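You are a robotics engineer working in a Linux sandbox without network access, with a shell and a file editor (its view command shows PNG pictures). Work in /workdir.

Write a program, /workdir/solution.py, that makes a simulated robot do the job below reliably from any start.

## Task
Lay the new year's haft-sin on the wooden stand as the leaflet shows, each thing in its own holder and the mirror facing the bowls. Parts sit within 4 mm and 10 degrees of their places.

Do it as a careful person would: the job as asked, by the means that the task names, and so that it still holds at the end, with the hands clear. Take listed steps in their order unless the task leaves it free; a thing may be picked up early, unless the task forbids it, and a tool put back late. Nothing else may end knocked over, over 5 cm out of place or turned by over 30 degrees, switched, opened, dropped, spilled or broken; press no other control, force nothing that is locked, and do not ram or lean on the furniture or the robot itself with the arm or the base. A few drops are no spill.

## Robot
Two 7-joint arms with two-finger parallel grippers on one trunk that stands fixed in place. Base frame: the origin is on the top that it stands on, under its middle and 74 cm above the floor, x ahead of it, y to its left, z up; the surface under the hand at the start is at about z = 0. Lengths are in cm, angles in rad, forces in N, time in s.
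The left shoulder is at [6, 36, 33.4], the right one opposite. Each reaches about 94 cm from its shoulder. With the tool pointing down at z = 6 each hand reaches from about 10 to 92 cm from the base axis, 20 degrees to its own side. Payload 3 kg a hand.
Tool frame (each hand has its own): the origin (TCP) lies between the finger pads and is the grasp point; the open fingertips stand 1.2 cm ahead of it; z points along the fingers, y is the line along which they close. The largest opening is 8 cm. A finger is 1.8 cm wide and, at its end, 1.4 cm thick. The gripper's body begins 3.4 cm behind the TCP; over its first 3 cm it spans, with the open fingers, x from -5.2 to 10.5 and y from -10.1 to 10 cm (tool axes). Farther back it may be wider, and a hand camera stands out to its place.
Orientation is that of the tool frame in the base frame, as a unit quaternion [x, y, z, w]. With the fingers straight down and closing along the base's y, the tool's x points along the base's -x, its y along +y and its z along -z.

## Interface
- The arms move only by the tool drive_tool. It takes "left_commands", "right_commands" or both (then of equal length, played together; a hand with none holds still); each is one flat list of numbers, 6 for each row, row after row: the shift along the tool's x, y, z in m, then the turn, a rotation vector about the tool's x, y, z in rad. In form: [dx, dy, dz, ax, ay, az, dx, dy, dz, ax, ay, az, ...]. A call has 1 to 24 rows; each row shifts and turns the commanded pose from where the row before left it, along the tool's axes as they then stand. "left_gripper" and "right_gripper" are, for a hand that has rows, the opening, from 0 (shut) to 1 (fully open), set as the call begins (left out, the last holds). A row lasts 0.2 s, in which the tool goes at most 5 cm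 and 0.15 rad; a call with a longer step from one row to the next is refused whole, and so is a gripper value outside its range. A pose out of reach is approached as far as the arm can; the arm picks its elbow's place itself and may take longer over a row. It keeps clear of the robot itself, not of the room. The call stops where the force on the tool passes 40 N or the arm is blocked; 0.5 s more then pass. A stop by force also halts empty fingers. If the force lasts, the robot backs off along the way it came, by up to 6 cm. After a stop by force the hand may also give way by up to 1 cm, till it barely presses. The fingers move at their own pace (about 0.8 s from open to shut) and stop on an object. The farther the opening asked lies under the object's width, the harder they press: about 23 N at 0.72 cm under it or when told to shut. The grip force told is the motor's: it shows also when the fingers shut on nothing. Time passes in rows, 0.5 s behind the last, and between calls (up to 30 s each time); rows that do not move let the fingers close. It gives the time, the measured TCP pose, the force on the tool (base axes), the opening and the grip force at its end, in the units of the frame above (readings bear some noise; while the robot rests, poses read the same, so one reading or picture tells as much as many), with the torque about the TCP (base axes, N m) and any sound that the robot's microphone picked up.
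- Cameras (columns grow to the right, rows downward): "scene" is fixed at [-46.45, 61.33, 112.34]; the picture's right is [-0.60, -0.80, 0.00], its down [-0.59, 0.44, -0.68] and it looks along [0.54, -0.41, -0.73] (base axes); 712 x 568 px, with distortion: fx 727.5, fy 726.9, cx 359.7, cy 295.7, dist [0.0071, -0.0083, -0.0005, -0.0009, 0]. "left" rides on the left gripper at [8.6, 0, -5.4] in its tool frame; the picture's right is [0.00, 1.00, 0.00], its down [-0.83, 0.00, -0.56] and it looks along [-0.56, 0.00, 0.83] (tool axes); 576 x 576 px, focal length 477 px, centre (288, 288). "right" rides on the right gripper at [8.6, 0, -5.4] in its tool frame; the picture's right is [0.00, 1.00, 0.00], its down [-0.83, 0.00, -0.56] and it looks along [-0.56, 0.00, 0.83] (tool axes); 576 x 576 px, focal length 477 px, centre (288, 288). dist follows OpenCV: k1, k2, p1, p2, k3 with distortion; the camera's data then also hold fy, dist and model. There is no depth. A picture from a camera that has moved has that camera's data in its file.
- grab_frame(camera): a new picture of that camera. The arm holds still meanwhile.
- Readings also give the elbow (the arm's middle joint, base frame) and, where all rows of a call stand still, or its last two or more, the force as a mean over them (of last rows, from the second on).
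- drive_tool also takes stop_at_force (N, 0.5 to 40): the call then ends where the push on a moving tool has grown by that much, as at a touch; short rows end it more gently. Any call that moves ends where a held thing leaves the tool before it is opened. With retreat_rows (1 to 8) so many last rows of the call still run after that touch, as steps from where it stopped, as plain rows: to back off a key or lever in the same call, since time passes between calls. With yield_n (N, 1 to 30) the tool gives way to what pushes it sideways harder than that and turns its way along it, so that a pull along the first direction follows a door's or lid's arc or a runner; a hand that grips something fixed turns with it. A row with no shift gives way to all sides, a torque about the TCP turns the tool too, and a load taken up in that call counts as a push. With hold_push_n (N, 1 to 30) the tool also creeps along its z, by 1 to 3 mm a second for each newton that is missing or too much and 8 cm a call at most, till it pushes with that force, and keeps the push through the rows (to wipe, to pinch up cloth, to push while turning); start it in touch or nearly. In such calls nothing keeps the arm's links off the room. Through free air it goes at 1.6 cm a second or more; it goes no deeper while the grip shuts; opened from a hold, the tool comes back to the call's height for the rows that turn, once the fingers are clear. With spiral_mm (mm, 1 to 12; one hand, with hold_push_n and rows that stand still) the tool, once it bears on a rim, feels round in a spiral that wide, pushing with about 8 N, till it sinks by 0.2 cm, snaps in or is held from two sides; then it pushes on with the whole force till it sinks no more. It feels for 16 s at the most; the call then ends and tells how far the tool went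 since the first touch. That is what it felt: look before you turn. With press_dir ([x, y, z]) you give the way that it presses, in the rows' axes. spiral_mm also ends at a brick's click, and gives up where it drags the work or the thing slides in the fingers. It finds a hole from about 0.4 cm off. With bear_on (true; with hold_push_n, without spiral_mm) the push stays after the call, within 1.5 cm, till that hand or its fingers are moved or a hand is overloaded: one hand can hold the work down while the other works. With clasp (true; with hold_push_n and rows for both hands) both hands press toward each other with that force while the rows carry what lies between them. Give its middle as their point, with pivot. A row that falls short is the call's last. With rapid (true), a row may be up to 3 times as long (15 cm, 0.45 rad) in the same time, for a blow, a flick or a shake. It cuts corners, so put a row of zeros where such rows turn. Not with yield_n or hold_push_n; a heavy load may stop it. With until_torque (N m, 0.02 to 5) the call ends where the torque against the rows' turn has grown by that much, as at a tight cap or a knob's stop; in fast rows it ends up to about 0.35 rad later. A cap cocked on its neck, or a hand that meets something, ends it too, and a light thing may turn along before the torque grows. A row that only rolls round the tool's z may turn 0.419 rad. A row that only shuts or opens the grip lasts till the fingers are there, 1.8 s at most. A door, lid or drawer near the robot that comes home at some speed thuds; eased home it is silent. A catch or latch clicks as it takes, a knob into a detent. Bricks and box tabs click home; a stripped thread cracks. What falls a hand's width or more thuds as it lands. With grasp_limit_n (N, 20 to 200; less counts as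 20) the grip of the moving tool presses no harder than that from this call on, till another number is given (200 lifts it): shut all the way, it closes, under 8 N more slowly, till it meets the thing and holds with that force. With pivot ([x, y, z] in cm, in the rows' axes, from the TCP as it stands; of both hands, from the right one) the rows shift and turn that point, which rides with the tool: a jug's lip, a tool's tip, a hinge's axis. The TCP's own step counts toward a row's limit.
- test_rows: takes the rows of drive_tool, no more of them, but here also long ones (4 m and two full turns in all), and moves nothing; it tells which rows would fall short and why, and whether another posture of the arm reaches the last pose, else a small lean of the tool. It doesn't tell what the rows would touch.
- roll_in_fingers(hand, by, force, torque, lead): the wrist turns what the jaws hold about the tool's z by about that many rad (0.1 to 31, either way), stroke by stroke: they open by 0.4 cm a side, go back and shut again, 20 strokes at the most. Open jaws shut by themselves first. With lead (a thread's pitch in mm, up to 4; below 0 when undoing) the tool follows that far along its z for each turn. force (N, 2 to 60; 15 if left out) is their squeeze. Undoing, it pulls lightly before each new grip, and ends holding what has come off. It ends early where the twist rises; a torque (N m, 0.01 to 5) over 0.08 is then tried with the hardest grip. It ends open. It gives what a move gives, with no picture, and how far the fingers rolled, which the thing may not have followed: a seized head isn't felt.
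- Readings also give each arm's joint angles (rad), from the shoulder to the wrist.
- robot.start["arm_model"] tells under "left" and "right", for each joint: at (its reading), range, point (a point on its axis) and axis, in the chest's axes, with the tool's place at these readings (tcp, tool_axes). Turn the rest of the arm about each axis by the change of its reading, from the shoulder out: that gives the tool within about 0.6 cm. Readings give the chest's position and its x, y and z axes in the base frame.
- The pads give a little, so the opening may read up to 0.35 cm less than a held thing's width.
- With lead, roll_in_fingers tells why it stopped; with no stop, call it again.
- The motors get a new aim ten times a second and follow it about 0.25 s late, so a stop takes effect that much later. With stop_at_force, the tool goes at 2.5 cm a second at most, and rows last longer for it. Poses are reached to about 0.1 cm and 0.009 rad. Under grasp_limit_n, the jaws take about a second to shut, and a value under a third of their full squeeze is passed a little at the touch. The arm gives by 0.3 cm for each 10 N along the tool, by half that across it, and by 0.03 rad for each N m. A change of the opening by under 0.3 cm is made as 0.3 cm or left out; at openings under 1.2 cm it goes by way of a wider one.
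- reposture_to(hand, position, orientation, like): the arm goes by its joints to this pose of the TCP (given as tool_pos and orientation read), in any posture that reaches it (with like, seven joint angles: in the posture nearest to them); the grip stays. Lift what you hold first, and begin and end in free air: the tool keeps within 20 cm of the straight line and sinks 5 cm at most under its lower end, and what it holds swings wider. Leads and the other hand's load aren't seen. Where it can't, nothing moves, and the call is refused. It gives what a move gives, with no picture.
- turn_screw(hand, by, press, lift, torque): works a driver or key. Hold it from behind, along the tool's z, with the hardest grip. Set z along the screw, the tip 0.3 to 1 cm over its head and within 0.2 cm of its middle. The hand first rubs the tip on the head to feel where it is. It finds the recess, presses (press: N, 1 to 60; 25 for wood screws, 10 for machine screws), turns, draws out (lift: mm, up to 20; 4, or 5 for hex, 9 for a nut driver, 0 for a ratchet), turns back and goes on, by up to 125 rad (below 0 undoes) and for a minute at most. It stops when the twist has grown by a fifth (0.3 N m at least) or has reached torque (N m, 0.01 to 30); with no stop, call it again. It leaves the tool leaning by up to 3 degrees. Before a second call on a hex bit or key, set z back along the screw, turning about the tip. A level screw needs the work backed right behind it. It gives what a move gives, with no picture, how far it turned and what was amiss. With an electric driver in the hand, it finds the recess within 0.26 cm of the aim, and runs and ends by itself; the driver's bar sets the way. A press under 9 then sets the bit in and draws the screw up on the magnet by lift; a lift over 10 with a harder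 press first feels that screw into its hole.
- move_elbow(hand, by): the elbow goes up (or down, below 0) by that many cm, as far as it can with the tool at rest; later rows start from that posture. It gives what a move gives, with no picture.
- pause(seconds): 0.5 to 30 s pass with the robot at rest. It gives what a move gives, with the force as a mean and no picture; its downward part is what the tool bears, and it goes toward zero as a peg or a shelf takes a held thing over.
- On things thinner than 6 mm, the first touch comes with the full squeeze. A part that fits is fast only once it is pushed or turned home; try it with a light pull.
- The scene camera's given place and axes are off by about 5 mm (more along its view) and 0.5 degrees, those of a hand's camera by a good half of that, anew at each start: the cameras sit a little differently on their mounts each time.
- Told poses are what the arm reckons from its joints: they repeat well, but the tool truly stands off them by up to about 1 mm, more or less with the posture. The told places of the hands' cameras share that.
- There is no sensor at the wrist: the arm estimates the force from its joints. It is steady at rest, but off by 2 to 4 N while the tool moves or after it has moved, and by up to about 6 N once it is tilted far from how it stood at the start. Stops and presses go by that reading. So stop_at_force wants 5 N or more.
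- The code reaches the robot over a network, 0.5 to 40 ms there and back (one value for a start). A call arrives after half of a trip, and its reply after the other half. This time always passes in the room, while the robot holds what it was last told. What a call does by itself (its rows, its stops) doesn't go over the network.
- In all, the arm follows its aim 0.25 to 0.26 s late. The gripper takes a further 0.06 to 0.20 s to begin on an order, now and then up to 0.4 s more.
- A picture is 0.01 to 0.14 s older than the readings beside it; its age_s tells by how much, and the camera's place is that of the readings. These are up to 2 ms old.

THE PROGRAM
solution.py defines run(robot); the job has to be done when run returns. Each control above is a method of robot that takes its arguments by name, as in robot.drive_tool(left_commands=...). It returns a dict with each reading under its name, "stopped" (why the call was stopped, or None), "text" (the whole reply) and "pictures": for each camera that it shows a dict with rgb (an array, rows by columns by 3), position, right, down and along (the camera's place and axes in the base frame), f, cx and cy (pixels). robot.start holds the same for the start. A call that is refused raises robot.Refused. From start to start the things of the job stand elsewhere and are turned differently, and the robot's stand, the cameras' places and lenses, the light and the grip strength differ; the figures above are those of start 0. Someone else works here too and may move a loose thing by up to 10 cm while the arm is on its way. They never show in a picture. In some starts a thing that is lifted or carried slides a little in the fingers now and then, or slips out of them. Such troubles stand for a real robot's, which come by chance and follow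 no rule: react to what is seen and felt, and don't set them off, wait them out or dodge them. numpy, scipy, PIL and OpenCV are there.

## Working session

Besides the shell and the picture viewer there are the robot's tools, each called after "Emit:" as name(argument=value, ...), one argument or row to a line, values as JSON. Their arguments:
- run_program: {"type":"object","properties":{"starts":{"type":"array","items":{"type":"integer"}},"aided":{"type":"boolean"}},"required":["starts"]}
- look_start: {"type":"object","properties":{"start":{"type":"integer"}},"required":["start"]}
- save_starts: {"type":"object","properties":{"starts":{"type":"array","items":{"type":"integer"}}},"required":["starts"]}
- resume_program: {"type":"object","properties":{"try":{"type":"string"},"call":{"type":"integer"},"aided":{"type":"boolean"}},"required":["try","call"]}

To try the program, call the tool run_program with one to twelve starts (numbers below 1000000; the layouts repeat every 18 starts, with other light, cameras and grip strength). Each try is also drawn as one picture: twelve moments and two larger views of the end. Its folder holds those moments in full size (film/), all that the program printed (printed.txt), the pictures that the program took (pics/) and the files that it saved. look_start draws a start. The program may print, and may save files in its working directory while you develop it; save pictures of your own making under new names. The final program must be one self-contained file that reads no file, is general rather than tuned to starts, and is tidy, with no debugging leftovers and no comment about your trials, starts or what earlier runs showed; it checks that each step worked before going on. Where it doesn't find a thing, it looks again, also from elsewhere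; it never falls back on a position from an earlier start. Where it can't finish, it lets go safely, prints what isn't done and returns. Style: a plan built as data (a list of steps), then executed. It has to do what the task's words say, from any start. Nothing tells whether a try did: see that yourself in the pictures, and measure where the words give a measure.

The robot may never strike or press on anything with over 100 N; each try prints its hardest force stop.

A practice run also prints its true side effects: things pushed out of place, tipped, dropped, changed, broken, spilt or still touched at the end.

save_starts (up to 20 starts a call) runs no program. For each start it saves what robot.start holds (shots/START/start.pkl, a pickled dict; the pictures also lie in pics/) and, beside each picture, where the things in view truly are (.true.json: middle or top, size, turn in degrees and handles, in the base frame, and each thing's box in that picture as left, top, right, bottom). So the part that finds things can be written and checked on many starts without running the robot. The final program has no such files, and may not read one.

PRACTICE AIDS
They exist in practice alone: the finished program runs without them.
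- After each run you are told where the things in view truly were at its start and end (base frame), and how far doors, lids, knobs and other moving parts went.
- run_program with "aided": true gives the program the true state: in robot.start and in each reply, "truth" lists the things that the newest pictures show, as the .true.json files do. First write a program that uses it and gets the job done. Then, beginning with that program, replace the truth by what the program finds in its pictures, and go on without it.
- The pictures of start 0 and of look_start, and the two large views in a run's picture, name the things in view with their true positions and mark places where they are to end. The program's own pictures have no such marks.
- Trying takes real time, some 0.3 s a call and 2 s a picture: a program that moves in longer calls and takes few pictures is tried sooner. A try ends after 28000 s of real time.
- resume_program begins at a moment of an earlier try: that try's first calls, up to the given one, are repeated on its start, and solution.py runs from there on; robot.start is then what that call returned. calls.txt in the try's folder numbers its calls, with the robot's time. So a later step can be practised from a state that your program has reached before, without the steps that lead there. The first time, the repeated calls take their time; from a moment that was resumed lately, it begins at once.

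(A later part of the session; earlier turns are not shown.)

```bash
cd /workdir/dev; cat p1_shapes.py p2_arm.py
```

```text
"""Lay the haft-sin on its wooden stand, step by step as the leaflet shows.

The hand cameras find everything and are calibrated on the stand's rings. For each thing a
planner picks the arm and the slant of the hand that keep clear of the rest. The thing is
measured again before the grasp, in the fingers over its holder, and after it is let go.

Lengths are in cm and angles in rad; poses are 4 x 4 matrices in the base frame.
"""
from dataclasses import dataclass, field, replace

import cv2
import numpy as np
from scipy.spatial.transform import Rotation

# ------------------------------------------------------------------------------ the plan

PLAN = [
    {"step": 2, "thing": "mirror", "holder": "slot"},
    {"step": 3, "thing": "candle", "holder": "left socket"},
    {"step": 3, "thing": "candle", "holder": "right socket"},
    {"step": 4, "thing": "wheatgrass", "holder": "back middle ring"},
    {"step": 5, "thing": "apple", "holder": "back right ring"},
    {"step": 5, "thing": "garlic", "holder": "back left ring"},
    {"step": 6, "thing": "yellow egg", "holder": "right cup"},
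    {"step": 6, "thing": "blue egg", "holder": "left cup"},
    {"step": 7, "thing": "samanu", "holder": "second front ring"},
    {"step": 7, "thing": "sumac", "holder": "first front ring"},
    {"step": 8, "thing": "vinegar", "holder": "fifth front ring"},
    {"step": 8, "thing": "oleaster", "holder": "fourth front ring"},
    {"step": 8, "thing": "coins", "holder": "third front ring"},
]

# ------------------------------------------------------------------------------ geometry

UP = np.array([0.0, 0.0, 1.0])
DEG = np.pi / 180


def pose(place=(0, 0, 0), turn=(0, 0, 0)):
    """The pose with this origin, turned by a rotation vector."""
    out = np.eye(4)
    out[:3, :3] = cv2.Rodrigues(np.array(turn, float))[0]
    out[:3, 3] = place
    return out


def moved(frame, points):
    """Points of one frame, or of a stack of frames, in the frame above."""
    return points @ np.swapaxes(frame[..., :3, :3], -1, -2) + frame[..., None, :3, 3]


def shifted(frame, by):
    out = frame.copy()
    out[..., :3, 3] += by
    return out


def heading(frame):
    return np.arctan2(frame[1, 0], frame[0, 0])


def tilt(frame):
    return np.arccos(np.clip(frame[2, 2], -1, 1))


def wrapped(angle):
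    return (angle + np.pi) % (2 * np.pi) - np.pi


def turn_between(a, b):
    """The rotation vector, in the axes of pose a, that takes it to pose b."""
    return Rotation.from_matrix(a[:3, :3].T @ b[:3, :3]).as_rotvec()


def tool_pose(stance):
    """Tool poses with level jaws for stances (x, y, z, yaw, lean).

    At no lean the fingers point down; a lean over zero lowers the camera's side.
    """
    stance = np.asarray(stance, float)
    cy, sy = np.cos(stance[..., 3]), np.sin(stance[..., 3])
    cl, sl = np.cos(stance[..., 4]), np.sin(stance[..., 4])
    out = np.zeros(stance.shape[:-1] + (4, 4))
    out[..., :3, 0] = np.stack([-cl * cy, -cl * sy, -sl], -1)
    out[..., :3, 1] = np.stack([-sy, cy, 0 * cy], -1)
    out[..., :3, 2] = np.stack([sl * cy, sl * sy, -cl], -1)
    out[..., :3, 3] = stance[..., :3]
    out[..., 3, 3] = 1
    return out


def grid(xs, ys, zs):
    return np.stack(np.meshgrid(xs, ys, zs, indexing="ij"), -1).reshape(-1, 3).astype(float)


def circle(radius, z, centre=(0, 0), count=48):
    angle = np.linspace(0, 2 * np.pi, count, endpoint=False)
    return np.c_[centre[0] + radius * np.cos(angle), centre[1] + radius * np.sin(angle),
                 np.full(count, z)]


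def lathe(profile, count=48):
    """Points on a turned shape, from its (radius, height) profile."""
    return np.vstack([circle(radius, z, count=count) for radius, z in profile])


@dataclass
class Solid:
    """A box or a cylinder about its z axis, given by half sizes, grown by a rounding."""
    frame: np.ndarray
    half: tuple
    round: bool = False
    grown: float = 0.0

    def at(self, frame):
        return Solid(frame @ self.frame, self.half, self.round, self.grown)

    def distance(self, points):
        local = np.abs((points - self.frame[:3, 3]) @ self.frame[:3, :3])
        if self.round:
            local = np.stack([np.hypot(local[..., 0], local[..., 1]), local[..., 2]], -1)
        out = local - self.half
        outside = np.sqrt(np.square(np.maximum(out, 0)).sum(-1))
        return outside + np.minimum(out.max(-1), 0) - self.grown


def box(x, y, z):
    spans = np.array([x, y, z], float)
    return Solid(pose(spans.mean(1)), tuple(np.ptp(spans, axis=1) / 2))


def post(radius, z, centre=(0, 0)):
    return Solid(pose((*centre, np.mean(z))), (radius, (z[1] - z[0]) / 2), round=True)


def ball(centre, radius):
    return Solid(pose(centre), (0, 0, 0), grown=radius)


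def clearance(points, solids, radii=0.0, enough=6.0):
    """The least distance from the solids for each set of points (..., n, 3)."""
    least = np.full(points.shape[:-2], enough)
    low, high = points.reshape(-1, 3).min(0, initial=1e3), points.reshape(-1, 3).max(0, initial=-1e3)
    middle, reach = (low + high) / 2, np.linalg.norm(high - low) / 2 + np.max(radii) + enough
    for solid in solids:
        if solid.distance(middle) < reach:
            least = np.minimum(least, (solid.distance(points) - radii).min(-1))
    return least


# ------------------------------------------------------------------------------ the things

@dataclass
class Holder:
    """A holder in the stand's frame: x towards the mirror's edge, y to the left."""
    x: float
    y: float
    top: float
    outer: float = 1.96
    inner: float = 1.68


STAND_TOP = 2.0
HOLDERS = {
    "slot": Holder(8.0, 0.0, 3.6, outer=0, inner=0),
    "left socket": Holder(7.6, 11.5, 4.2, 1.36, 1.0),
    "right socket": Holder(7.6, -11.5, 4.2, 1.36, 1.0),
    "left cup": Holder(1.8, 16.5, 3.2, 2.36, 1.92),
    "back left ring": Holder(1.3, 8.5, 2.6),
    "back middle ring": Holder(1.0, 0.0, 2.6),
    "back right ring": Holder(1.3, -8.5, 2.8, 2.96, 2.53),
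    "right cup": Holder(1.8, -16.5, 3.2, 2.36, 1.92),
    "first front ring": Holder(-5.7, 16.0, 2.6),
    "second front ring": Holder(-6.4, 8.0, 2.6),
    "third front ring": Holder(-6.8, 0.0, 2.6),
    "fourth front ring": Holder(-6.4, -8.0, 2.6),
    "fifth front ring": Holder(-5.7, -16.0, 2.6),
}


def holder_outlines(holder):
    if holder.outer:
        return [circle(r, holder.top, (holder.x, holder.y)) for r in (holder.outer, holder.inner)]
    return [grid([holder.x - a, holder.x + a], [-b, b], [holder.top])
            for a, b in ((1.15, 3.83), (0.45, 3.03))]


def holder_solid(holder):
    if holder.outer:
        return post(holder.outer, (0, holder.top), (holder.x, holder.y))
    return box((holder.x - 1.2, holder.x + 1.2), (-3.9, 3.9), (0, holder.top))


COLOURS = {                        # hue and its leeway (degrees), saturation, brightness (logs)
    "wine": (-16, 10, (0.45, 0.98), (-2.0, -0.2)),
    "red": (-3, 7, (0.7, 1.5), (-2.0, 0.0)),
    "scarlet": (22, 15, (0.45, 1.1), (-1.6, 0.2)),
    "rust": (37, 16, (0.42, 1.2), (-2.2, 0.0)),
    "brown": (20, 30, (0.1, 0.5), (-2.4, -0.5)),
    "plum": (0, 22, (0.1, 0.35), (-2.0, -0.5)),
    "wood": (45, 18, (0.17, 0.62), (-1.9, 0.2)),
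    "brass": (66, 16, (0.45, 1.1), (-1.8, 0.6)),
    "gold": (80, 13, (0.55, 1.6), (-1.6, 0.6)),
    "straw": (88, 14, (0.17, 0.52), (-0.7, 0.6)),
    "green": (123, 17, (0.4, 1.2), (-2.6, -0.4)),
    "dark": (0, 180, (0.0, 1.5), (-3.5, -0.55)),
    "ivory": (0, 180, (0.0, 0.14), (-0.45, 1.0)),
    "blue": (-117, 14, (0.3, 1.1), (-1.6, 0.2)),
    "pale": (0, 180, (0.0, 0.14), (-0.75, 1.0)),
}


@dataclass
class Kind:
    """What is known of a kind of thing, in its own frame with the origin under its foot."""
    outlines: list                 # convex point sets whose outlines show as edges
    solids: list                   # what the hand has to keep clear of
    marks: dict                    # for each colour, points that show it
    rough: tuple = (0.0, 1.0)      # how much the brightness may change from mark to mark
    vivid: float = 2.2             # how much more a change of hue counts as an edge than a shadow
    heap: list = ()                # convex point sets that hide some of the outlines
    grip: float = 0.0              # height at which the jaws take it; 0 if it isn't to be moved
    width: float = 0.0             # its width there
    short: float = 0.0             # how far the TCP stays behind that point
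    slide: tuple = (0.3, 0.05, 0.2, 0, 0, 0)     # how far it may come to sit off in the jaws
    leeway: tuple = (0.15, 0.15)   # how far it may be off and still go into its holder
    leans: tuple = (0, -12, -24, -36, -48)     # leans of the hand worth trying, in degrees
    round: bool = True             # whether it is the same from all sides
    watched: bool = False          # whether it takes the other hand's camera to see how it is held
    count: int = 1
    floor: float = 0.0             # the height of its top, if other things may stand on it
    hull: np.ndarray = field(init=False)

    def __post_init__(self):
        self.hull = np.vstack([*self.outlines, *self.heap])


BOWL = [(1.7, 1.0), (2.35, 1.5), (2.68, 2.1), (2.78, 2.8), (2.8, 3.55)]
EGG = [(0.9, 0.0), (1.3, 0.3), (1.63, 0.8), (1.91, 1.5), (2.04, 2.3), (1.96, 3.2), (1.71, 4.0),
       (1.34, 4.7), (0.7, 5.2), (0.2, 5.45)]
APPLE = [(1.0, 0.0), (1.7, 0.3), (2.1, 0.8), (2.55, 1.6), (2.8, 2.6), (2.66, 3.5), (2.35, 4.3),
         (1.8, 4.9), (1.0, 5.15)]
CANDLE = [(0.86, 0.0), (0.86, 8.52), (0.27, 11.0)]
MIRROR = [(5.15, 2.27), (5.15, 11.25), (4.02, 13.47), (0.1, 16.4)]
MIRROR_FRAME = np.array([(0, side * y, z) for side in (1, -1) for y, z in (
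    (4.9, 4), (4.9, 6), (4.9, 8), (4.9, 10), (4.6, 12), (3.7, 13.3), (2.4, 14.3), (1.2, 15.2))])
LEAFLET_FACE = pose(turn=(0, 28 * DEG, 0))


def disc(radius, z):
    return np.vstack([circle(radius * part, z, count=count)
                      for part, count in ((0.3, 6), (0.65, 12), (1.0, 18))])


def printed(ys, zs):
    return moved(LEAFLET_FACE, grid([0], ys, zs))


def bowl(marks, heap, **more):
    return Kind([lathe(BOWL), circle(2.8, 3.52), circle(2.59, 3.58)],
                [post(2.8, (0, 3.6)), post(heap[0][0], (0, heap[-1][1]))], marks,
                heap=[lathe(heap, 12)], **{"grip": 3.4, "width": 5.6, "slide": (0.3, 0.1, 0.2, 0.02, 0.06, 0), **more})


def egg(colour, **more):
    return Kind([lathe(EGG)], [post(2.15, (0, 4.3)), post(1.5, (0, 5.5))], {colour: disc(1.2, 4.2)},
                grip=2.4, width=4.3, **more)


KINDS = {
    "sumac": bowl({"wine": disc(2.0, 3.7)}, [(1.9, 3.7), (0.5, 4.5)]),
    "samanu": bowl({"brown": disc(2.0, 3.5)}, [(1.9, 3.5), (0.5, 3.9)]),
    "coins": bowl({"gold": disc(2.0, 3.7)}, [(1.9, 3.6), (1.0, 4.1)], rough=(0.09, 1)),
    "oleaster": bowl({"rust": disc(2.0, 3.8)}, [(2.0, 3.9), (1.0, 4.7)], rough=(0.17, 1)),
    "vinegar": bowl({"straw": disc(2.0, 3.1)}, [(1.5, 3.1), (1.5, 3.2)], rough=(0, 0.1)),
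    "garlic": bowl({"ivory": disc(1.5, 4.2), "dark": circle(2.35, 3.5, count=24)},
                   [(1.9, 3.9), (0.3, 5.7)]),
    "wheatgrass": bowl({"green": disc(1.9, 8.0)}, [(2.1, 4.2), (2.4, 8.8)],
                       grip=3.2, short=0.5, leans=(-62, -58)),
    "yellow egg": egg("gold", rough=(0, 0.17)),
    "blue egg": egg("blue"),
    "apple": Kind([lathe(APPLE)], [post(2.85, (0, 4.4)), post(2.0, (0, 5.2))],
                  {"scarlet": disc(2.2, 3.2)}, rough=(0, 0.17), grip=2.8, width=5.6),
    "candle": Kind([lathe(CANDLE, 24)], [post(0.9, (0, 9.5)), post(0.5, (0, 11))],
                   {"red": lathe([(0.5, z) for z in (4, 6, 8, 10)], 6)},
                   grip=8.0, width=1.8, slide=(0.1, 0.05, 0.15, 0.02, 0.05, 0), leeway=(0.1, 0.1), count=2),
    "mirror": Kind([np.array([(x, side * y, z) for y, z in MIRROR for side in (1, -1)
                              for x in (0.35, -0.35)])],
                   [box((-0.4, 0.4), (-y, y), (0, z)) for y, z in ((5.2, 12.5), (4, 14.7), (2, 16.6))],
                   {"brass": MIRROR_FRAME + 0.8 * UP},
                   grip=14.2, width=0.8, slide=(0.2, 0.05, 0.15, 0.015, 0.02, 0.02), leeway=(0.08, 0.13),
                   round=False, watched=True, leans=(0, -12)),
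    "stand": Kind([points for holder in HOLDERS.values() for points in holder_outlines(holder)],
                  [box((-10.2, 10.2), (-20.5, 20.5), (0, STAND_TOP))]
                  + [holder_solid(holder) for holder in HOLDERS.values()],
                  {"wood": grid([-9, -2.5, 4.5, 9], np.linspace(-18, 18, 10), [STAND_TOP]),
                   "pale": np.vstack([grid([-12, 12], np.linspace(-18, 18, 7), [0]),
                                      grid(np.linspace(-8, 8, 5), [-22.5, 22.5], [0])])},
                  vivid=1.0, round=False, floor=STAND_TOP),
    "leaflet": Kind([printed([-21, 21], [0.6, 31]), printed([-20, 20], [10.2, 19]),
                     printed([-16.8, -3.3], [1.7, 8.6])],
                    [box((0.53 * z - 2.3, 20), (-21.5, 21.5), (0, z)) for z in range(3, 28, 3)],
                    {"wood": np.vstack([printed([-17.5, -12.5, -7.5, 3, 7, 13, 17], [12, 21]),
                                        printed([-16, -13, -10, -7, -4], [7.3]),
                                        printed([-14, -11, -8, -6, 7, 9], [2.5])]),
                     "pale": np.vstack([printed([-18.5, -1.5, 2.5, 18], [2.5, 7.3]),
                                        printed([2, 8, 12, 18], [25.5]), printed([-9, 1, 11], [16])])},
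                    vivid=1.0, round=False),
    "rack": Kind([grid([-3.5, 3.5], [-8.5, 8.5], [0, 0.8])], [box((-3.5, 3.5), (-8.5, 8.5), (0, 2.8))],
                 {"wood": grid([-2.8, -0.5, 2.8], np.linspace(-7.8, 7.8, 8), [0.8]),
                  "red": grid([-1.3], [-6.5, 6.5], [5, 7, 9]), "brass": MIRROR_FRAME + (1.8, 0, 0.8)},
                 round=False, floor=0.8),
    "egg rest": Kind([grid([-3, 3], [-7, 7], [0, 0.6])]
                     + [circle(radius, 1.9, (0, y)) for radius in (2.5, 1.95) for y in (-3.8, 3.8)],
                     [box((-3, 3), (-7, 7), (0, 1.9))],
                     {"wood": grid([-2.3, 2.3], np.linspace(-6.3, 6.3, 7), [0.6]),
                      "pale": np.vstack([grid([-4.5, 4.5], [-5, 0, 5], [0]),
                                         grid([-1.5, 1.5], [-8.5, 8.5], [0])])},
                     round=False, floor=0.6),
}

TABLE = box((-200, 200), (-200, 200), (-50, 0))
ROOM = [TABLE,
        box((77.5, 200), (-200, 200), (-50, 200)),      # the wall behind the table
        box((72, 200), (-200, 200), (42, 200)),         # its window ledge
        post(2.5, (0, 130)), post(5.5, (0, 7)), box((-10, 7.6), (-3, 3), (0, 12))]   # camera mast


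@dataclass(eq=False)
class Thing:
    name: str
    frame: np.ndarray
    quality: float = 0.0           # how well the picture that placed it agreed
    holder: str = None             # the holder that it has been put in

    @property
    def kind(self):
        return KINDS[self.name]

    @property
    def place(self):
        return self.frame[:3, 3]

    def solids(self):
        return [solid.at(self.frame) for solid in self.kind.solids]


class Trouble(Exception):
    """A step did not go as it should."""


# ------------------------------------------------------------------------------ the arms

CAMERA_AT = np.array([8.6, 0.0, -5.45])
CAMERA_ALONG = np.array([-0.562, 0.0, 0.827])
HAND_BODY = np.vstack([
    grid([-1.9, 1.9], np.linspace(-10, 10, 15), [-3.5, -5.7, -8, -10.2]),
    grid([0], np.linspace(-10.1, 10.1, 15), [-3.4]), grid([0], [-10.1, 10.1], [-5.7, -8, -10.2]),
    grid([-5.2, -2.8], [-1.6, 0, 1.6], [-4.4, -6.3, -8.2]),
    *[grid([x], [-1.4, 1.4], [z]) for x, z in ((7.6, -6.3), (9.8, -4.8), (11.3, -7.1), (9.1, -8.6))],
    grid([4, 6], [0], [-7.6]), circle(4.4, -11, count=10), circle(4.4, -14.5, count=10),
    grid([-3, 3], [-9, -6, 6, 9], [-11, -14.5])])
LINK_RADII = np.array([6.5, 6.5, 6.2, 6.2, 6.2, 6.0, 6.0, 6.2, 6.0, 5.2, 3.5, 6.0, 5.5, 4.6, 5.0, 5.0])
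FOREARM = slice(7, None)           # the balls of LINK_RADII that could meet the arm's own foot
JOINT_MARGIN = 0.06
OPEN = 8.0
OPEN_PAD = np.array([(-0.875, 0.02, -0.6), (-0.875, 0.02, 0.9), (0.875, 0.02, 0.9), (0.875, 0.96, 0.9),
                     (0.875, 0.96, -0.49), (-0.875, 0.86, -0.6)]) + (0, OPEN / 2, 0)
OPEN_PADS = Kind([OPEN_PAD, OPEN_PAD * (1, -1, 1)], [], {}, vivid=1.0)


def finger_points(gap):
    """Points round both fingers in the tool's frame at this opening."""
    cuts = [grid([-half, half], gap / 2 + np.array([inner, outer]), [z])
            for z, half, inner, outer in ((1.2, 0.9, 0, 1.35), (0.2, 0.9, 0, 1.5), (-0.8, 0.9, 0, 1.7),
                                          (-2.0, 1.05, 0.6, 2.5), (-3.2, 1.05, 0.6, 2.65))]
    one = np.vstack(cuts)
    return np.vstack([one, one * (1, -1, 1)])


def hand_points(gap):
    return np.vstack([HAND_BODY, finger_points(gap)])


class Chain:
    """Kinematics of one arm, for many postures at once."""

    def __init__(self, start, side):
        model = start["arm_model"][side]
        axes, origin = np.array(start["chest axes"]).T, np.array(start["chest position"])
        self.zero, self.limits = np.array(model["at"]), np.array(model["range"])
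        self.points = np.array(model["point"]) @ axes.T + origin
        self.axes = np.array(model["axis"]) @ axes.T
        self.axes /= np.linalg.norm(self.axes, axis=1, keepdims=True)
        self.cross = np.array([np.cross(np.eye(3), axis) for axis in self.axes])
        self.tool = pose(axes @ model["tcp"] + origin,
                         Rotation.from_matrix(axes @ np.array(model["tool_axes"]).T).as_rotvec())
        self.shoulder = self.points[0]
        foot = self.shoulder[:2]
        self.foot = [post(7.5, (0, 14), foot), post(6.2, (0, self.shoulder[2]), foot),
                     box(foot[0] + np.array([-16, 2]), foot[1] + np.array([-9.5, 9.5]), (0, 9))]

    def forward(self, q):
        """The tool's poses, and each joint's point and axis."""
        frame = np.tile(np.eye(4), (len(q), 1, 1))
        points, axes = np.empty((2, len(q), 7, 3))
        for i, (point, axis, cross) in enumerate(zip(self.points, self.axes, self.cross)):
            points[:, i] = frame[:, :3, :3] @ point + frame[:, :3, 3]
            axes[:, i] = frame[:, :3, :3] @ axis
            angle = (q[:, i] - self.zero[i])[:, None, None]
            joint = np.tile(np.eye(4), (len(q), 1, 1))
            joint[:, :3, :3] += np.sin(angle) * cross + (1 - np.cos(angle)) * (cross @ cross)
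            joint[:, :3, 3] = point - joint[:, :3, :3] @ point
            frame = frame @ joint
        return frame @ self.tool, points, axes

    def balls(self, q):
        """The tool's poses and the centres of the balls (LINK_RADII) that cover the links."""
        tool, points, axes = self.forward(q)
        shoulder, upper, elbow, wrist, last = (points[:, i] for i in (1, 2, 3, 5, 6))
        back = axes[:, 4] * np.sign((axes[:, 4] * (elbow - wrist)).sum(1, keepdims=True))
        side, ahead = -axes[:, 5] * np.sign(self.shoulder[1]), tool[:, :3, 2]
        centres = [shoulder + 7 * axes[:, 1], shoulder - 7 * axes[:, 1],
                   *[shoulder + part * (upper - shoulder) for part in (0.35, 0.55, 0.75)],
                   elbow + 5.5 * axes[:, 3], elbow - 5.5 * axes[:, 3],
                   wrist + 30 * back, wrist + 22 * back, wrist + 16 * back + 5 * side,
                   wrist + 9 * back + 9 * side, wrist + 7 * side, wrist,
                   last - 5 * ahead, last - 10.7 * ahead, last - 14.5 * ahead]
        return tool, np.stack(centres, 1)

    def strain(self, q):
        """Grows steeply as joints near their limits, and mildly as the elbow swings out."""
        share = (q - self.limits.mean(1)) / (np.ptp(self.limits, axis=1) / 2)
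        return (share ** 10).sum(-1) + 0.15 * q[..., 2] ** 2

    def step(self, q, target, relax=0.0):
        """One least step of the joints towards the targets; gives it and the miss before it."""
        tool, points, axes = self.forward(q)
        twist = Rotation.from_matrix(target[:, :3, :3] @ np.swapaxes(tool[:, :3, :3], 1, 2))
        miss = np.c_[(target[:, :3, 3] - tool[:, :3, 3]) / 40, twist.as_rotvec()]
        jacobian = np.concatenate([np.cross(axes, tool[:, None, :3, 3] - points) / 40, axes], 2)
        low, high = self.limits[:, 0] + JOINT_MARGIN, self.limits[:, 1] - JOINT_MARGIN
        share = (q - self.limits.mean(1)) / (np.ptp(self.limits, axis=1) / 2)
        wish = -relax * (3 * share ** 9 + 0.3 * q * np.eye(7)[2])
        free = np.ones_like(q)
        for _ in range(2):
            usable = jacobian * free[..., None]
            gram = np.swapaxes(usable, 1, 2) @ usable + 1e-3 * np.eye(6)
            left = miss - (wish[:, None] @ usable)[:, 0]
            change = wish * free + (usable @ np.linalg.solve(gram, left[..., None]))[..., 0]
            free = free * np.where((q + change < low) | (q + change > high), 0.05, 1)
        change /= np.maximum(1, np.abs(change).max(1, keepdims=True) / 0.5)
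        return np.clip(q + change, low, high), 40 * np.linalg.norm(miss, axis=1)

    def postures(self, targets):
        """Easy postures that reach the targets: their target's index, and their joints."""
        toward = targets[:, :2, 3] - self.shoulder[:2]
        swing = np.arctan2(toward[:, 1], toward[:, 0]) * self.axes[0, 2]
        seeds = np.array([(0, 0, 0, 2.2, roll, 1.0, twist)
                          for roll in (0, 1.5, -1.5) for twist in (-2.4, 0.8)])
        q = (seeds + swing[:, None, None] * np.eye(7)[0]).reshape(-1, 7)
        index = np.repeat(np.arange(len(targets)), len(seeds))
        for relax in [0.0] * 6 + [0.25] * 16 + [0.0] * 5:
            q, miss = self.step(q, targets[index], relax)
        kept = []
        for i in np.argsort(self.strain(q)):
            first = index[i] * len(seeds)
            twins = (k for k in kept if first <= k < first + len(seeds))
            if miss[i] < 0.1 and all(np.abs(q[i] - q[k]).max() > 0.8 for k in twins):
                kept.append(i)
        return index[kept], q[kept]

    def follow(self, q, paths):
        """The joints along paths (n, steps, 4, 4) of the tool, and whether they keep to them."""
        along, kept = [], np.ones(len(q), bool)
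        for targets in np.swapaxes(paths, 0, 1):
            before = q
            for _ in range(4):
                q, miss = self.step(q, targets)
            kept &= (miss < 0.3) & (np.abs(q - before).max(1) < 1.0)
            along.append(q)
        return np.stack(along, 1), kept

    def link_clearance(self, q, solids):
        """How far the links keep from the solids, and the forearm and hand from the arm's foot."""
        tool, centres = self.balls(q.reshape(-1, 7))
        least = np.minimum(clearance(centres, solids, LINK_RADII),
                           clearance(centres[:, FOREARM], self.foot, LINK_RADII[FOREARM]))
        hand = moved(tool, HAND_BODY[::3])
        to_links = np.linalg.norm(hand[:, :, None] - centres[:, None, :5], axis=3) - LINK_RADII[:5]
        least = np.minimum(least, np.minimum(to_links.min((1, 2)), clearance(hand, self.foot)))
        return least.reshape(q.shape[:-1])

    def solids(self, q):
        """The whole arm in this posture, as something for the other arm to keep clear of."""
        tool, centres = self.balls(q[None])
        hand = box((-5.5, 11.5), (-10.2, 10.2), (-15, 1.2)).at(tool[0])
        return self.foot + [hand] + [ball(*one) for one in zip(centres[0], LINK_RADII)]


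class Arm:
    """One arm of the robot: its readings and its moves."""

    def __init__(self, robot, readings, side):
        self.robot, self.readings, self.side = robot, readings, side
        self.sign = 1 if side == "left" else -1
        self.chain = Chain(robot.start, side)
        self.camera_fix, self.white = np.eye(4), np.full(3, np.log(180), np.float32)
        self.camera_mount = np.linalg.inv(self.tool) @ camera_frame(robot.start["pictures"][side])
        self.stand = None          # the stand's frame as this arm reckons it
        self.parked = np.array([-0.75, -0.45, 0, 2.0, 0, 1.6, -0.75])

    @property
    def tool(self):
        turn = Rotation.from_quat(self.readings[self.side + "_orientation"]).as_rotvec()
        return pose(self.readings[self.side + "_tool_pos"], turn)

    @property
    def joints(self):
        return np.array(self.readings[self.side + "_joint angles"])

    @property
    def gap(self):
        return self.readings[self.side + "_finger_gap"]

    def call(self, control, **arguments):
        reply = getattr(self.robot, control)(**arguments)
        self.readings.update(reply)
        return reply

    def rows(self, path, stride, swing):
        """Rows that take the tool through the poses, each no longer than stride and swing."""
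        rows, at = [], self.tool
        for target in path:
            shift, turn = target[:3, 3] - at[:3, 3], turn_between(at, target)
            count = int(max(np.linalg.norm(shift) / stride, np.linalg.norm(turn) / swing)) + 1
            for _ in range(count):
                rows.append([*(shift / count @ at[:3, :3] / 100), *(turn / count)])
                at = shifted(at @ pose(turn=turn / count), shift / count)
        return np.array(rows)

    def drive(self, path, stride=4.0, swing=0.13, gap=None, **options):
        """Move the tool through the poses; gives the reason if the robot stopped on the way."""
        rows = self.rows(path, stride, swing)
        if gap is not None:
            options[self.side + "_gripper"] = min(gap / 8, 1.0)
        for part in np.array_split(rows, -(-len(rows) // 24)):
            reply = self.call("drive_tool", **{self.side + "_commands": part.ravel().tolist()}, **options)
            if reply["stopped"]:
                return reply["stopped"]
        return None

    def move(self, path, **options):
        """Move through free air; anything but arriving is trouble."""
        stopped = self.drive(path, **options)
        miss = np.linalg.norm(path[-1][:3, 3] - self.tool[:3, 3])
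        if stopped or miss > 0.6:
            raise Trouble(f"the {self.side} hand did not arrive: {stopped or f'{miss:.1f} cm short'}")

    def can_follow(self, path):
        """Ask the robot whether its own joints would keep to the path."""
        rows = self.rows(path, stride=100, swing=2)
        reply = self.robot.test_rows(**{self.side + "_commands": rows.ravel().tolist()})
        return "fall short" not in reply["text"]

    def set_gap(self, gap):
        self.call("drive_tool", **{self.side + "_commands": [0.0] * 6,
                                   self.side + "_gripper": float(np.clip(gap / 8, 0, 1))})

    def swing(self, postures):
        """Go by the joints through the postures, in legs that are nearly straight."""
        postures = np.vstack([self.joints, postures])
        places = self.chain.forward(postures)[0][:, :3, 3]

        def straight(first, last):
            return all(np.abs(values[first:last + 1] - np.linspace(values[first], values[last], last - first + 1)
                              ).max() < most for values, most in ((places, 9.0), (postures, 0.1)))

        first = 0
        while first < len(postures) - 1:
            first = max(last for last in range(first + 1, len(postures)) if straight(first, last))
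            self.reposture(postures[first])

    def reposture(self, q):
        tool = self.chain.forward(q[None])[0][0]
        try:
            reply = self.call("reposture_to", hand=self.side, position=tool[:3, 3].tolist(),
                              orientation=Rotation.from_matrix(tool[:3, :3]).as_quat().tolist(),
                              like=q.tolist())
        except self.robot.Refused as refusal:
            raise Trouble(f"the {self.side} arm refused a posture: {refusal}") from None
        if reply["stopped"]:
            raise Trouble(f"the {self.side} arm was stopped: {reply['stopped']}")


def camera_frame(picture):
    out = pose(picture["position"])
    out[:3, :3] = np.array([picture["right"], picture["down"], picture["along"]]).T
    return out


def viewpoint(target, distance, yaw, lean):
    """The tool pose at which its camera looks at the target from this far."""
    tool = tool_pose([0, 0, 0, yaw, lean])
    return shifted(tool, np.array(target) - tool[:3, :3] @ (CAMERA_AT + distance * CAMERA_ALONG))
```

```bash
cd /workdir/dev; cat p3_sight.py p4_find.py
```

```text
# ------------------------------------------------------------------------------ measuring in pictures

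EDGE = 0.05                        # least step of the log brightness over a pixel that is an edge
OFFSET_STEP = 0.5                  # pixels between the samples across an outline
CELL, MAP_CORNER, MAP_CELLS = 0.5, (-15.0, -95.0), (210, 380)      # the map of the table
CHANCE = np.random.default_rng(0).uniform(-1, 1, (1500, 6)) * (np.arange(1500) > 0)[:, None]


class View:
    """One picture of a hand's camera."""

    def __init__(self, arm, picture):
        self.arm, self.told = arm, camera_frame(picture)
        self.tool = self.told @ np.linalg.inv(arm.camera_mount)
        self.focal, self.centre = picture["f"], np.array([picture["cx"], picture["cy"]]) - 0.5
        self.screens = np.split(moved(self.tool, finger_points(arm.gap)), 2)
        self.rgb = picture["rgb"].astype(np.float32)
        self.whole = np.pad(np.ones(np.array(self.rgb.shape[:2]) - 4, np.float32), 2)
        self.log = cv2.GaussianBlur(np.log(self.rgb + 20), (0, 0), 0.7)
        self.glare = self.rgb.min(2) > 235
        tint = np.log(cv2.GaussianBlur(self.rgb, (0, 0), 0.8) + 8)
        table = ((np.ptp(tint, axis=2) < 0.4) & (self.rgb.max(2) < 250) & (self.rgb.min(2) > 60)
                 & (self.mask() > 0))
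        if table.mean() > 0.1:
            arm.white = np.median(tint[table][::7], axis=0)
        red, green, blue = np.moveaxis(tint - arm.white, 2, 0)
        self.saturation, self.hue = cv2.cartToPolar(red - green, green - blue, angleInDegrees=True)
        self.brightness = (red + green + blue) / 3
        self.colours = {}

    @property
    def frame(self):
        return self.told @ self.arm.camera_fix

    def colour(self, name):
        """One where the picture has this colour, else zero."""
        if name not in self.colours:
            hue, leeway, (dull, vivid), (dark, bright) = COLOURS[name]
            self.colours[name] = ((np.abs((self.hue - hue + 180) % 360 - 180) <= leeway)
                                  & (self.saturation >= dull) & (self.saturation <= vivid)
                                  & (self.brightness >= dark) & (self.brightness <= bright)
                                  ).astype(np.float32)
        return self.colours[name]

    def project(self, points, frame=None):
        frame = self.frame if frame is None else frame
        local = (points - frame[:3, 3]) @ frame[:3, :3]
        return local[..., :2] / np.maximum(local[..., 2:], 0.5) * self.focal + self.centre

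    def telling(self, colour):
        """Where the picture can tell this colour: glare looks pale, whatever lies under it."""
        return ~self.glare | (COLOURS[colour][3][1] >= 1)

    def mask(self, shapes=()):
        """One where neither a hand nor these convex shapes are in the way, else zero."""
        mask = self.whole.copy()
        for i, shape in enumerate([*self.screens, *shapes]):
            if ((shape - self.frame[:3, 3]) @ self.frame[:3, 2]).max() > 1:
                hull = cv2.convexHull(self.project(shape).astype(np.int32))
                cv2.fillConvexPoly(mask, hull, 0)
                cv2.polylines(mask, [hull], True, 0, 15 if i < len(self.screens) else 3)
        return mask

    def mask_for(self, thing, things, heap=True):
        """The mask that leaves out what stands between the camera and the thing."""
        def away(other):
            return np.linalg.norm(other.place[:2] - self.frame[:2, 3]) - 0.5 * other.kind.hull[:, 2].max()
        nearer = [other for other in things if other is not thing and not other.kind.floor
                  and (thing.kind.floor or away(other) < away(thing))]
        return self.mask([moved(other.frame, other.kind.hull) for other in nearer if other.kind.grip]
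                         + [moved(thing.frame, shape) for shape in thing.kind.heap if heap])

    def shows(self, thing, things=()):
        """The share of the thing that is in the picture and not behind something."""
        mask = self.mask_for(thing, things, heap=False)
        return sample(mask, self.project(moved(thing.frame, thing.kind.hull))).mean()

    def laid_flat(self, image, z):
        """The image as it falls on the cells of the table's map, at height z."""
        lens = np.array([[self.focal, 0, self.centre[0]], [0, self.focal, self.centre[1]], [0, 0, 1]])
        cells = np.c_[(0, CELL, 0), (CELL, 0, 0), (*MAP_CORNER, z) - self.frame[:3, 3]]
        flat = cv2.warpPerspective(image, lens @ self.frame[:3, :3].T @ cells, MAP_CELLS[::-1],
                                   flags=cv2.INTER_LINEAR | cv2.WARP_INVERSE_MAP)
        return flat * float(z < self.frame[2, 3] - 2)

    def outline(self, frame, shapes, spacing=4):
        """Points of the shapes, in their own frame, along their outlines; and the normals there."""
        points, normals = [], []
        for shape in shapes:
            pixels = self.project(moved(frame, shape))
            order = cv2.convexHull(pixels.astype(np.float32), returnPoints=False)[:, 0]
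            sides = pixels[np.roll(order, -1)] - pixels[order]
            lengths = np.linalg.norm(sides, axis=1)
            ends = np.cumsum(lengths)
            at = np.linspace(0, ends[-1], int(np.clip(ends[-1] / spacing, 12, 400)), endpoint=False)
            side = np.searchsorted(ends, at, "right")
            rest = ((ends[side] - at) / lengths[side])[:, None]
            points.append(shape[order][side] * rest + shape[np.roll(order, -1)][side] * (1 - rest))
            normals.append(sides[side, ::-1] * (1, -1) / lengths[side, None])
        return np.vstack(points), np.vstack(normals)

    def edges(self, pixels, normals, reach, mask, vivid):
        """The strength of edges across an outline, up to reach pixels to either side."""
        offsets = np.arange(-reach - OFFSET_STEP, reach + 1.5 * OFFSET_STEP, OFFSET_STEP)
        spots = pixels[:, None] + offsets[:, None] * normals[:, None]
        along = normals[:, None, ::-1] * (1, -1)
        shades = sample(self.log, np.array([spots - along, spots, spots + along]))
        shades = vivid * shades + (vivid ** -0.5 - vivid) * shades.mean(-1, keepdims=True)
        before, after, shades = shades[0], shades[2], shades.mean(0)
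        across = np.linalg.norm(shades[:, 2:] - shades[:, :-2], axis=2)
        strength = np.maximum(across - np.linalg.norm(after - before, axis=2)[:, 1:-1] / 2, 0)
        return np.where(sample(mask, spots[:, 1:-1]) > 0.99, strength, np.nan)


def sample(image, pixels):
    """The image at these places; zero outside it."""
    flat = pixels.reshape(-1, 2).astype(np.float32)
    table = np.pad(flat, ((0, -len(flat) % 1024), (0, 0))).reshape(-1, 1024, 2)
    values = cv2.remap(image, table, None, cv2.INTER_LINEAR).reshape(-1, *image.shape[2:])
    return values[:len(flat)].reshape(pixels.shape[:-1] + image.shape[2:])


def nearest_edges(strength, reach):
    """For each row of strengths the offset of the edge that it most likely means, or nan."""
    offsets = np.linspace(-reach, reach, strength.shape[1])[1:-1]
    low, mid, high = strength[:, :-2], strength[:, 1:-1], strength[:, 2:]
    worth = np.where((mid >= low) & (mid > high) & (mid > EDGE), mid, 0)
    best = np.argmax(worth * np.exp(-(offsets / reach) ** 2), 1)
    low, mid, high, worth = (part[np.arange(len(best)), best] for part in (low, mid, high, worth))
    fine = OFFSET_STEP / 2 * (low - high) / np.minimum(low - 2 * mid + high, -1e-6)
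    return np.where(worth > 0, offsets[best] + fine, np.nan)


@dataclass
class Fit:
    frame: np.ndarray
    agreed: float                  # share of the outline in view that lies on an edge
    seen: float                    # share of the outline that is in view


def nudged(frame, pivot, change):
    """The frame shifted and turned about a pivot pose, in that pose's axes."""
    return pivot @ pose(change[:3], change[3:6]) @ np.linalg.inv(pivot) @ frame


def fit_outline(views, masks, kind, frame, spread, pivot=None, camera_spread=None):
    """Move a frame till the outlines of this kind of thing lie on the edges in the views.

    spread tells how far it may be off along and about the axes of the pivot; with
    camera_spread the place of the views' camera on its hand is corrected too.
    """
    pivot = frame if pivot is None else pivot
    arm, first_fix = views[0].arm, views[0].arm.camera_fix
    scale = np.r_[spread, np.zeros(6) if camera_spread is None else camera_spread]
    loose = np.flatnonzero(scale)

    def placed(values):
        change = np.zeros(12)
        change[loose] = values * scale[loose]
        return nudged(frame, pivot, change), pose(change[6:9], change[9:])

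    def linearised(values, reach):
        """Edge strengths across all outlines, and how each value shifts the outlines."""
        steps = np.vstack([0 * values, 0.01 * np.eye(len(values))])
        frames, fixes = zip(*[placed(values + step) for step in steps])
        parts = [(view, mask, kind, frames) for view, mask in zip(views, masks)]
        if camera_spread is not None:
            parts += [(view, view.whole, OPEN_PADS, [view.tool] * len(steps)) for view in views]
        strengths, slopes = [], []
        for view, mask, shown, places in parts:
            points, normals = view.outline(places[0], shown.outlines)
            pixels = np.array([view.project(moved(at, points), view.frame @ fix)
                               for at, fix in zip(places, fixes)])
            strengths.append(view.edges(pixels[0], normals, reach, mask, shown.vivid))
            slopes.append(((pixels[1:] - pixels[0]) * normals).sum(2).T / 0.01)
        return np.vstack(strengths), np.vstack(slopes)

    values = np.zeros(len(loose))
    for width in (1.5, 0.5, 0.2) if camera_spread is None else ():
        slopes = linearised(values, 1)[1]
        reach = int(np.clip(width * np.percentile(np.abs(slopes).sum(1), 80), 2, 60))
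        strength = np.minimum(np.nan_to_num(linearised(values, reach)[0], nan=EDGE / 2), 3 * EDGE)
        strength = cv2.GaussianBlur(strength, (0, 1), 0.5 + reach / 12)
        every = -(-len(slopes) // 300)
        trials = width * CHANCE[:, :len(values)]
        columns = np.rint((trials @ slopes[::every].T + reach) / OFFSET_STEP).astype(int)
        worth = strength[np.arange(0, len(slopes), every), np.clip(columns, 0, strength.shape[1] - 1)]
        values = values + trials[np.argmax(worth.mean(1) * (1 - 0.02 * np.square(values + trials).sum(1)))]
    for reach in (2, 2, 2) if camera_spread is None else (10, 8, 6, 4, 3, 2, 2, 2):
        strength, slopes = linearised(values, reach)
        offsets = nearest_edges(strength, reach)
        found = ~np.isnan(offsets)
        step = np.zeros(len(values))
        for _ in range(4):
            weight = 0.5 / (1 + np.square((offsets[found] - slopes[found] @ step) / (reach / 4)))
            weighted = slopes[found].T * weight
            step = np.linalg.solve(weighted @ slopes[found] + np.eye(len(values)),
                                   weighted @ offsets[found] - values)
        values = values + step
    frame, fix = placed(values)
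    arm.camera_fix = first_fix @ fix
    in_view = ~np.isnan(strength).any(1)
    on_edge = np.abs(offsets - slopes @ step)[in_view] < 1.0
    return Fit(frame, on_edge.sum() / max(in_view.sum(), 20), in_view.mean())


def calibrate(views, stand):
    """Set the camera of these views right by the open pads and the stand; gives the stand's fit."""
    shifts = []
    for view in views:
        pads = fit_outline([view], [view.whole], OPEN_PADS, view.tool, (0.35, 0.35, 0.35, 0, 0, 0))
        shifts.append((view.tool[:3, 3] - pads.frame[:3, 3]) @ view.frame[:3, :3])
    views[0].arm.camera_fix = views[0].arm.camera_fix @ pose(np.median(shifts, 0))
    masks, spread = [view.mask() for view in views], (1, 1, 0, 0, 0, 2 * DEG)
    rough = fit_outline(views, masks, stand.kind, stand.frame, spread)
    return fit_outline(views, masks, stand.kind, rough.frame, spread,
                       camera_spread=(0.3, 0.3, 0.3, 0.01, 0.01, 0.01))


# ------------------------------------------------------------------------------ finding things

FOUND = 0.4                        # the least quality of a sighting that counts


def likely_frames(views, masks, kind, count):
    """The places on the table where the kind's colours match best, with how well they do."""
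    shares = {}
    for colour, points in kind.marks.items():
        for z in np.unique(points[:, 2]):
            hits = 0
            for view, mask in zip(views, masks):
                known = mask * view.telling(colour)
                hits = hits + view.laid_flat(np.dstack([view.colour(colour) * known, known]), z)
            shares[colour, z] = (hits[..., 0] + 0.03) / (hits[..., 1] + 0.1)
    headings = [0.0] if kind.round else np.arange(-180, 180, 5) * DEG
    scores = np.ones((len(headings), *MAP_CELLS), np.float32)
    for score, yaw in zip(scores, headings):
        for colour, points in kind.marks.items():
            cells = np.rint(moved(pose(turn=(0, 0, yaw)), points)[:, :2] / CELL).astype(int)
            share = sum(np.roll(shares[colour, z], -cell, (0, 1)) for cell, z in zip(cells, points[:, 2]))
            score *= (share / len(points)) ** (1 / len(kind.marks))
    best = scores.max(0)
    standing_out = cv2.GaussianBlur(best, (0, 0), 1) - 0.6 * cv2.GaussianBlur(best, (0, 0), 4 / CELL)
    frames = []
    for _ in range(count):
        row, column = np.unravel_index(np.argmax(standing_out), MAP_CELLS)
        if standing_out[row, column] < 0.15:
            break
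        place = (MAP_CORNER[0] + row * CELL, MAP_CORNER[1] + column * CELL, 0)
        frames.append(pose(place, (0, 0, headings[np.argmax(scores[:, row, column])])))
        cv2.circle(standing_out, (int(column), int(row)), int(3 / CELL), 0, -1)
    return frames


def likeness(view, thing):
    """How well the colours at the thing's marks bear it out: 0 to 1, or None if they are hidden."""
    kind, shares = thing.kind, []
    for colour, points in kind.marks.items():
        pixels = view.project(moved(thing.frame, points))
        known = sample(view.mask() * view.telling(colour), pixels) > 0.99
        if known.mean() < 0.3:
            return None
        shares.append(min(1.0, 1.2 * sample(view.colour(colour), pixels)[known].mean()))
    rough = np.abs(np.diff(sample(view.brightness, pixels)[known])).mean()
    unlike = max(0.0, kind.rough[0] - rough, rough - kind.rough[1])
    return np.prod(shares) ** (1 / len(shares)) / (1 + (unlike / 0.04) ** 2)


def measured(view, thing, things, spread, pivot=None, more=()):
    """The thing as its outline places it, in this view and in some more."""
    views = [view, *more]
    masks = [one.mask_for(thing, things) for one in views]
    fit = fit_outline(views, masks, thing.kind, thing.frame, spread, pivot)
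    seen = replace(thing, frame=fit.frame)
    seen.quality = (likeness(view, seen) or 0) * min(1.0, fit.agreed / 0.7) * min(1.0, fit.seen / 0.35)
    return seen


def contained(view, thing):
    """One if the thing's colour ends at its outline, down to zero if it goes on all round."""
    if not thing.kind.round or len(thing.kind.marks) > 1:
        return 1.0
    points, normals = view.outline(thing.frame, [thing.kind.hull])
    outside = view.project(moved(thing.frame, points)) + 3 * normals
    return np.clip(1.1 - 2 * sample(view.colour(*thing.kind.marks), outside).mean(), 0, 1)


def turned_away(views, mirror):
    """Whether the views show the mirror's dark back on the side where its glass should be."""
    points = moved(mirror.frame, grid([0], np.linspace(-3, 3, 5), [5, 7, 9, 11]))
    votes = 0.0
    for view in views:
        toward = view.frame[:3, 3] - points.mean(0)
        back = sample(view.colour("plum") * view.mask(), view.project(points)).mean()
        votes -= (back > 0.7) * (toward @ mirror.frame[:3, 0]) / np.linalg.norm(toward)
    return votes > 0.25


def floor_under(place, things):
    """The height of what is there to stand on."""
    return max([0.0] + [thing.kind.floor for thing in things
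                        if thing.solids()[0].distance(np.array([*place[:2], 1.0])) < -0.5])


def sightings(views, name, things):
    """Things of this kind that the views may show, the likeliest first."""
    kind = KINDS[name]
    deceiving = [moved(thing.frame, thing.kind.hull) for thing in things
                 if thing.name in ("leaflet", "mirror") and kind.round]
    found = []
    for frame in likely_frames(views, [view.mask(deceiving) for view in views], kind, kind.count + 3):
        guess = Thing(name, shifted(frame, UP * floor_under(frame[:3, 3], things) * (kind.grip > 0)))
        spread = (1, 1, 0, 0, 0, 0) if kind.round else (1.2, 1.2, 0, 0, 0, 4 * DEG)
        showing = sorted(views, key=lambda view: -(likeness(view, guess) or 0))[:3]
        for view in showing:
            if likeness(view, guess):
                seen = measured(view, guess, things, spread)
                seen.quality *= contained(view, seen) * view.shows(seen) ** 2 if kind.grip else 1
                found.append(seen)
    return sorted(found, key=lambda thing: -thing.quality)


def find(views, names, things):
    """The best sightings of these kinds, no two in the same place nor in one that is taken."""
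    found = []
    for thing in sorted((one for name in names for one in sightings(views, name, things)),
                        key=lambda one: -one.quality):
        rivals = [other for other in things + found if (other.kind.grip > 0) == (thing.kind.grip > 0)]
        if (thing.quality > FOUND and sum(other.name == thing.name for other in rivals) < thing.kind.count
                and all(np.linalg.norm((other.place - thing.place)[:2]) > 3 for other in rivals)):
            found.append(thing)
    return found
```

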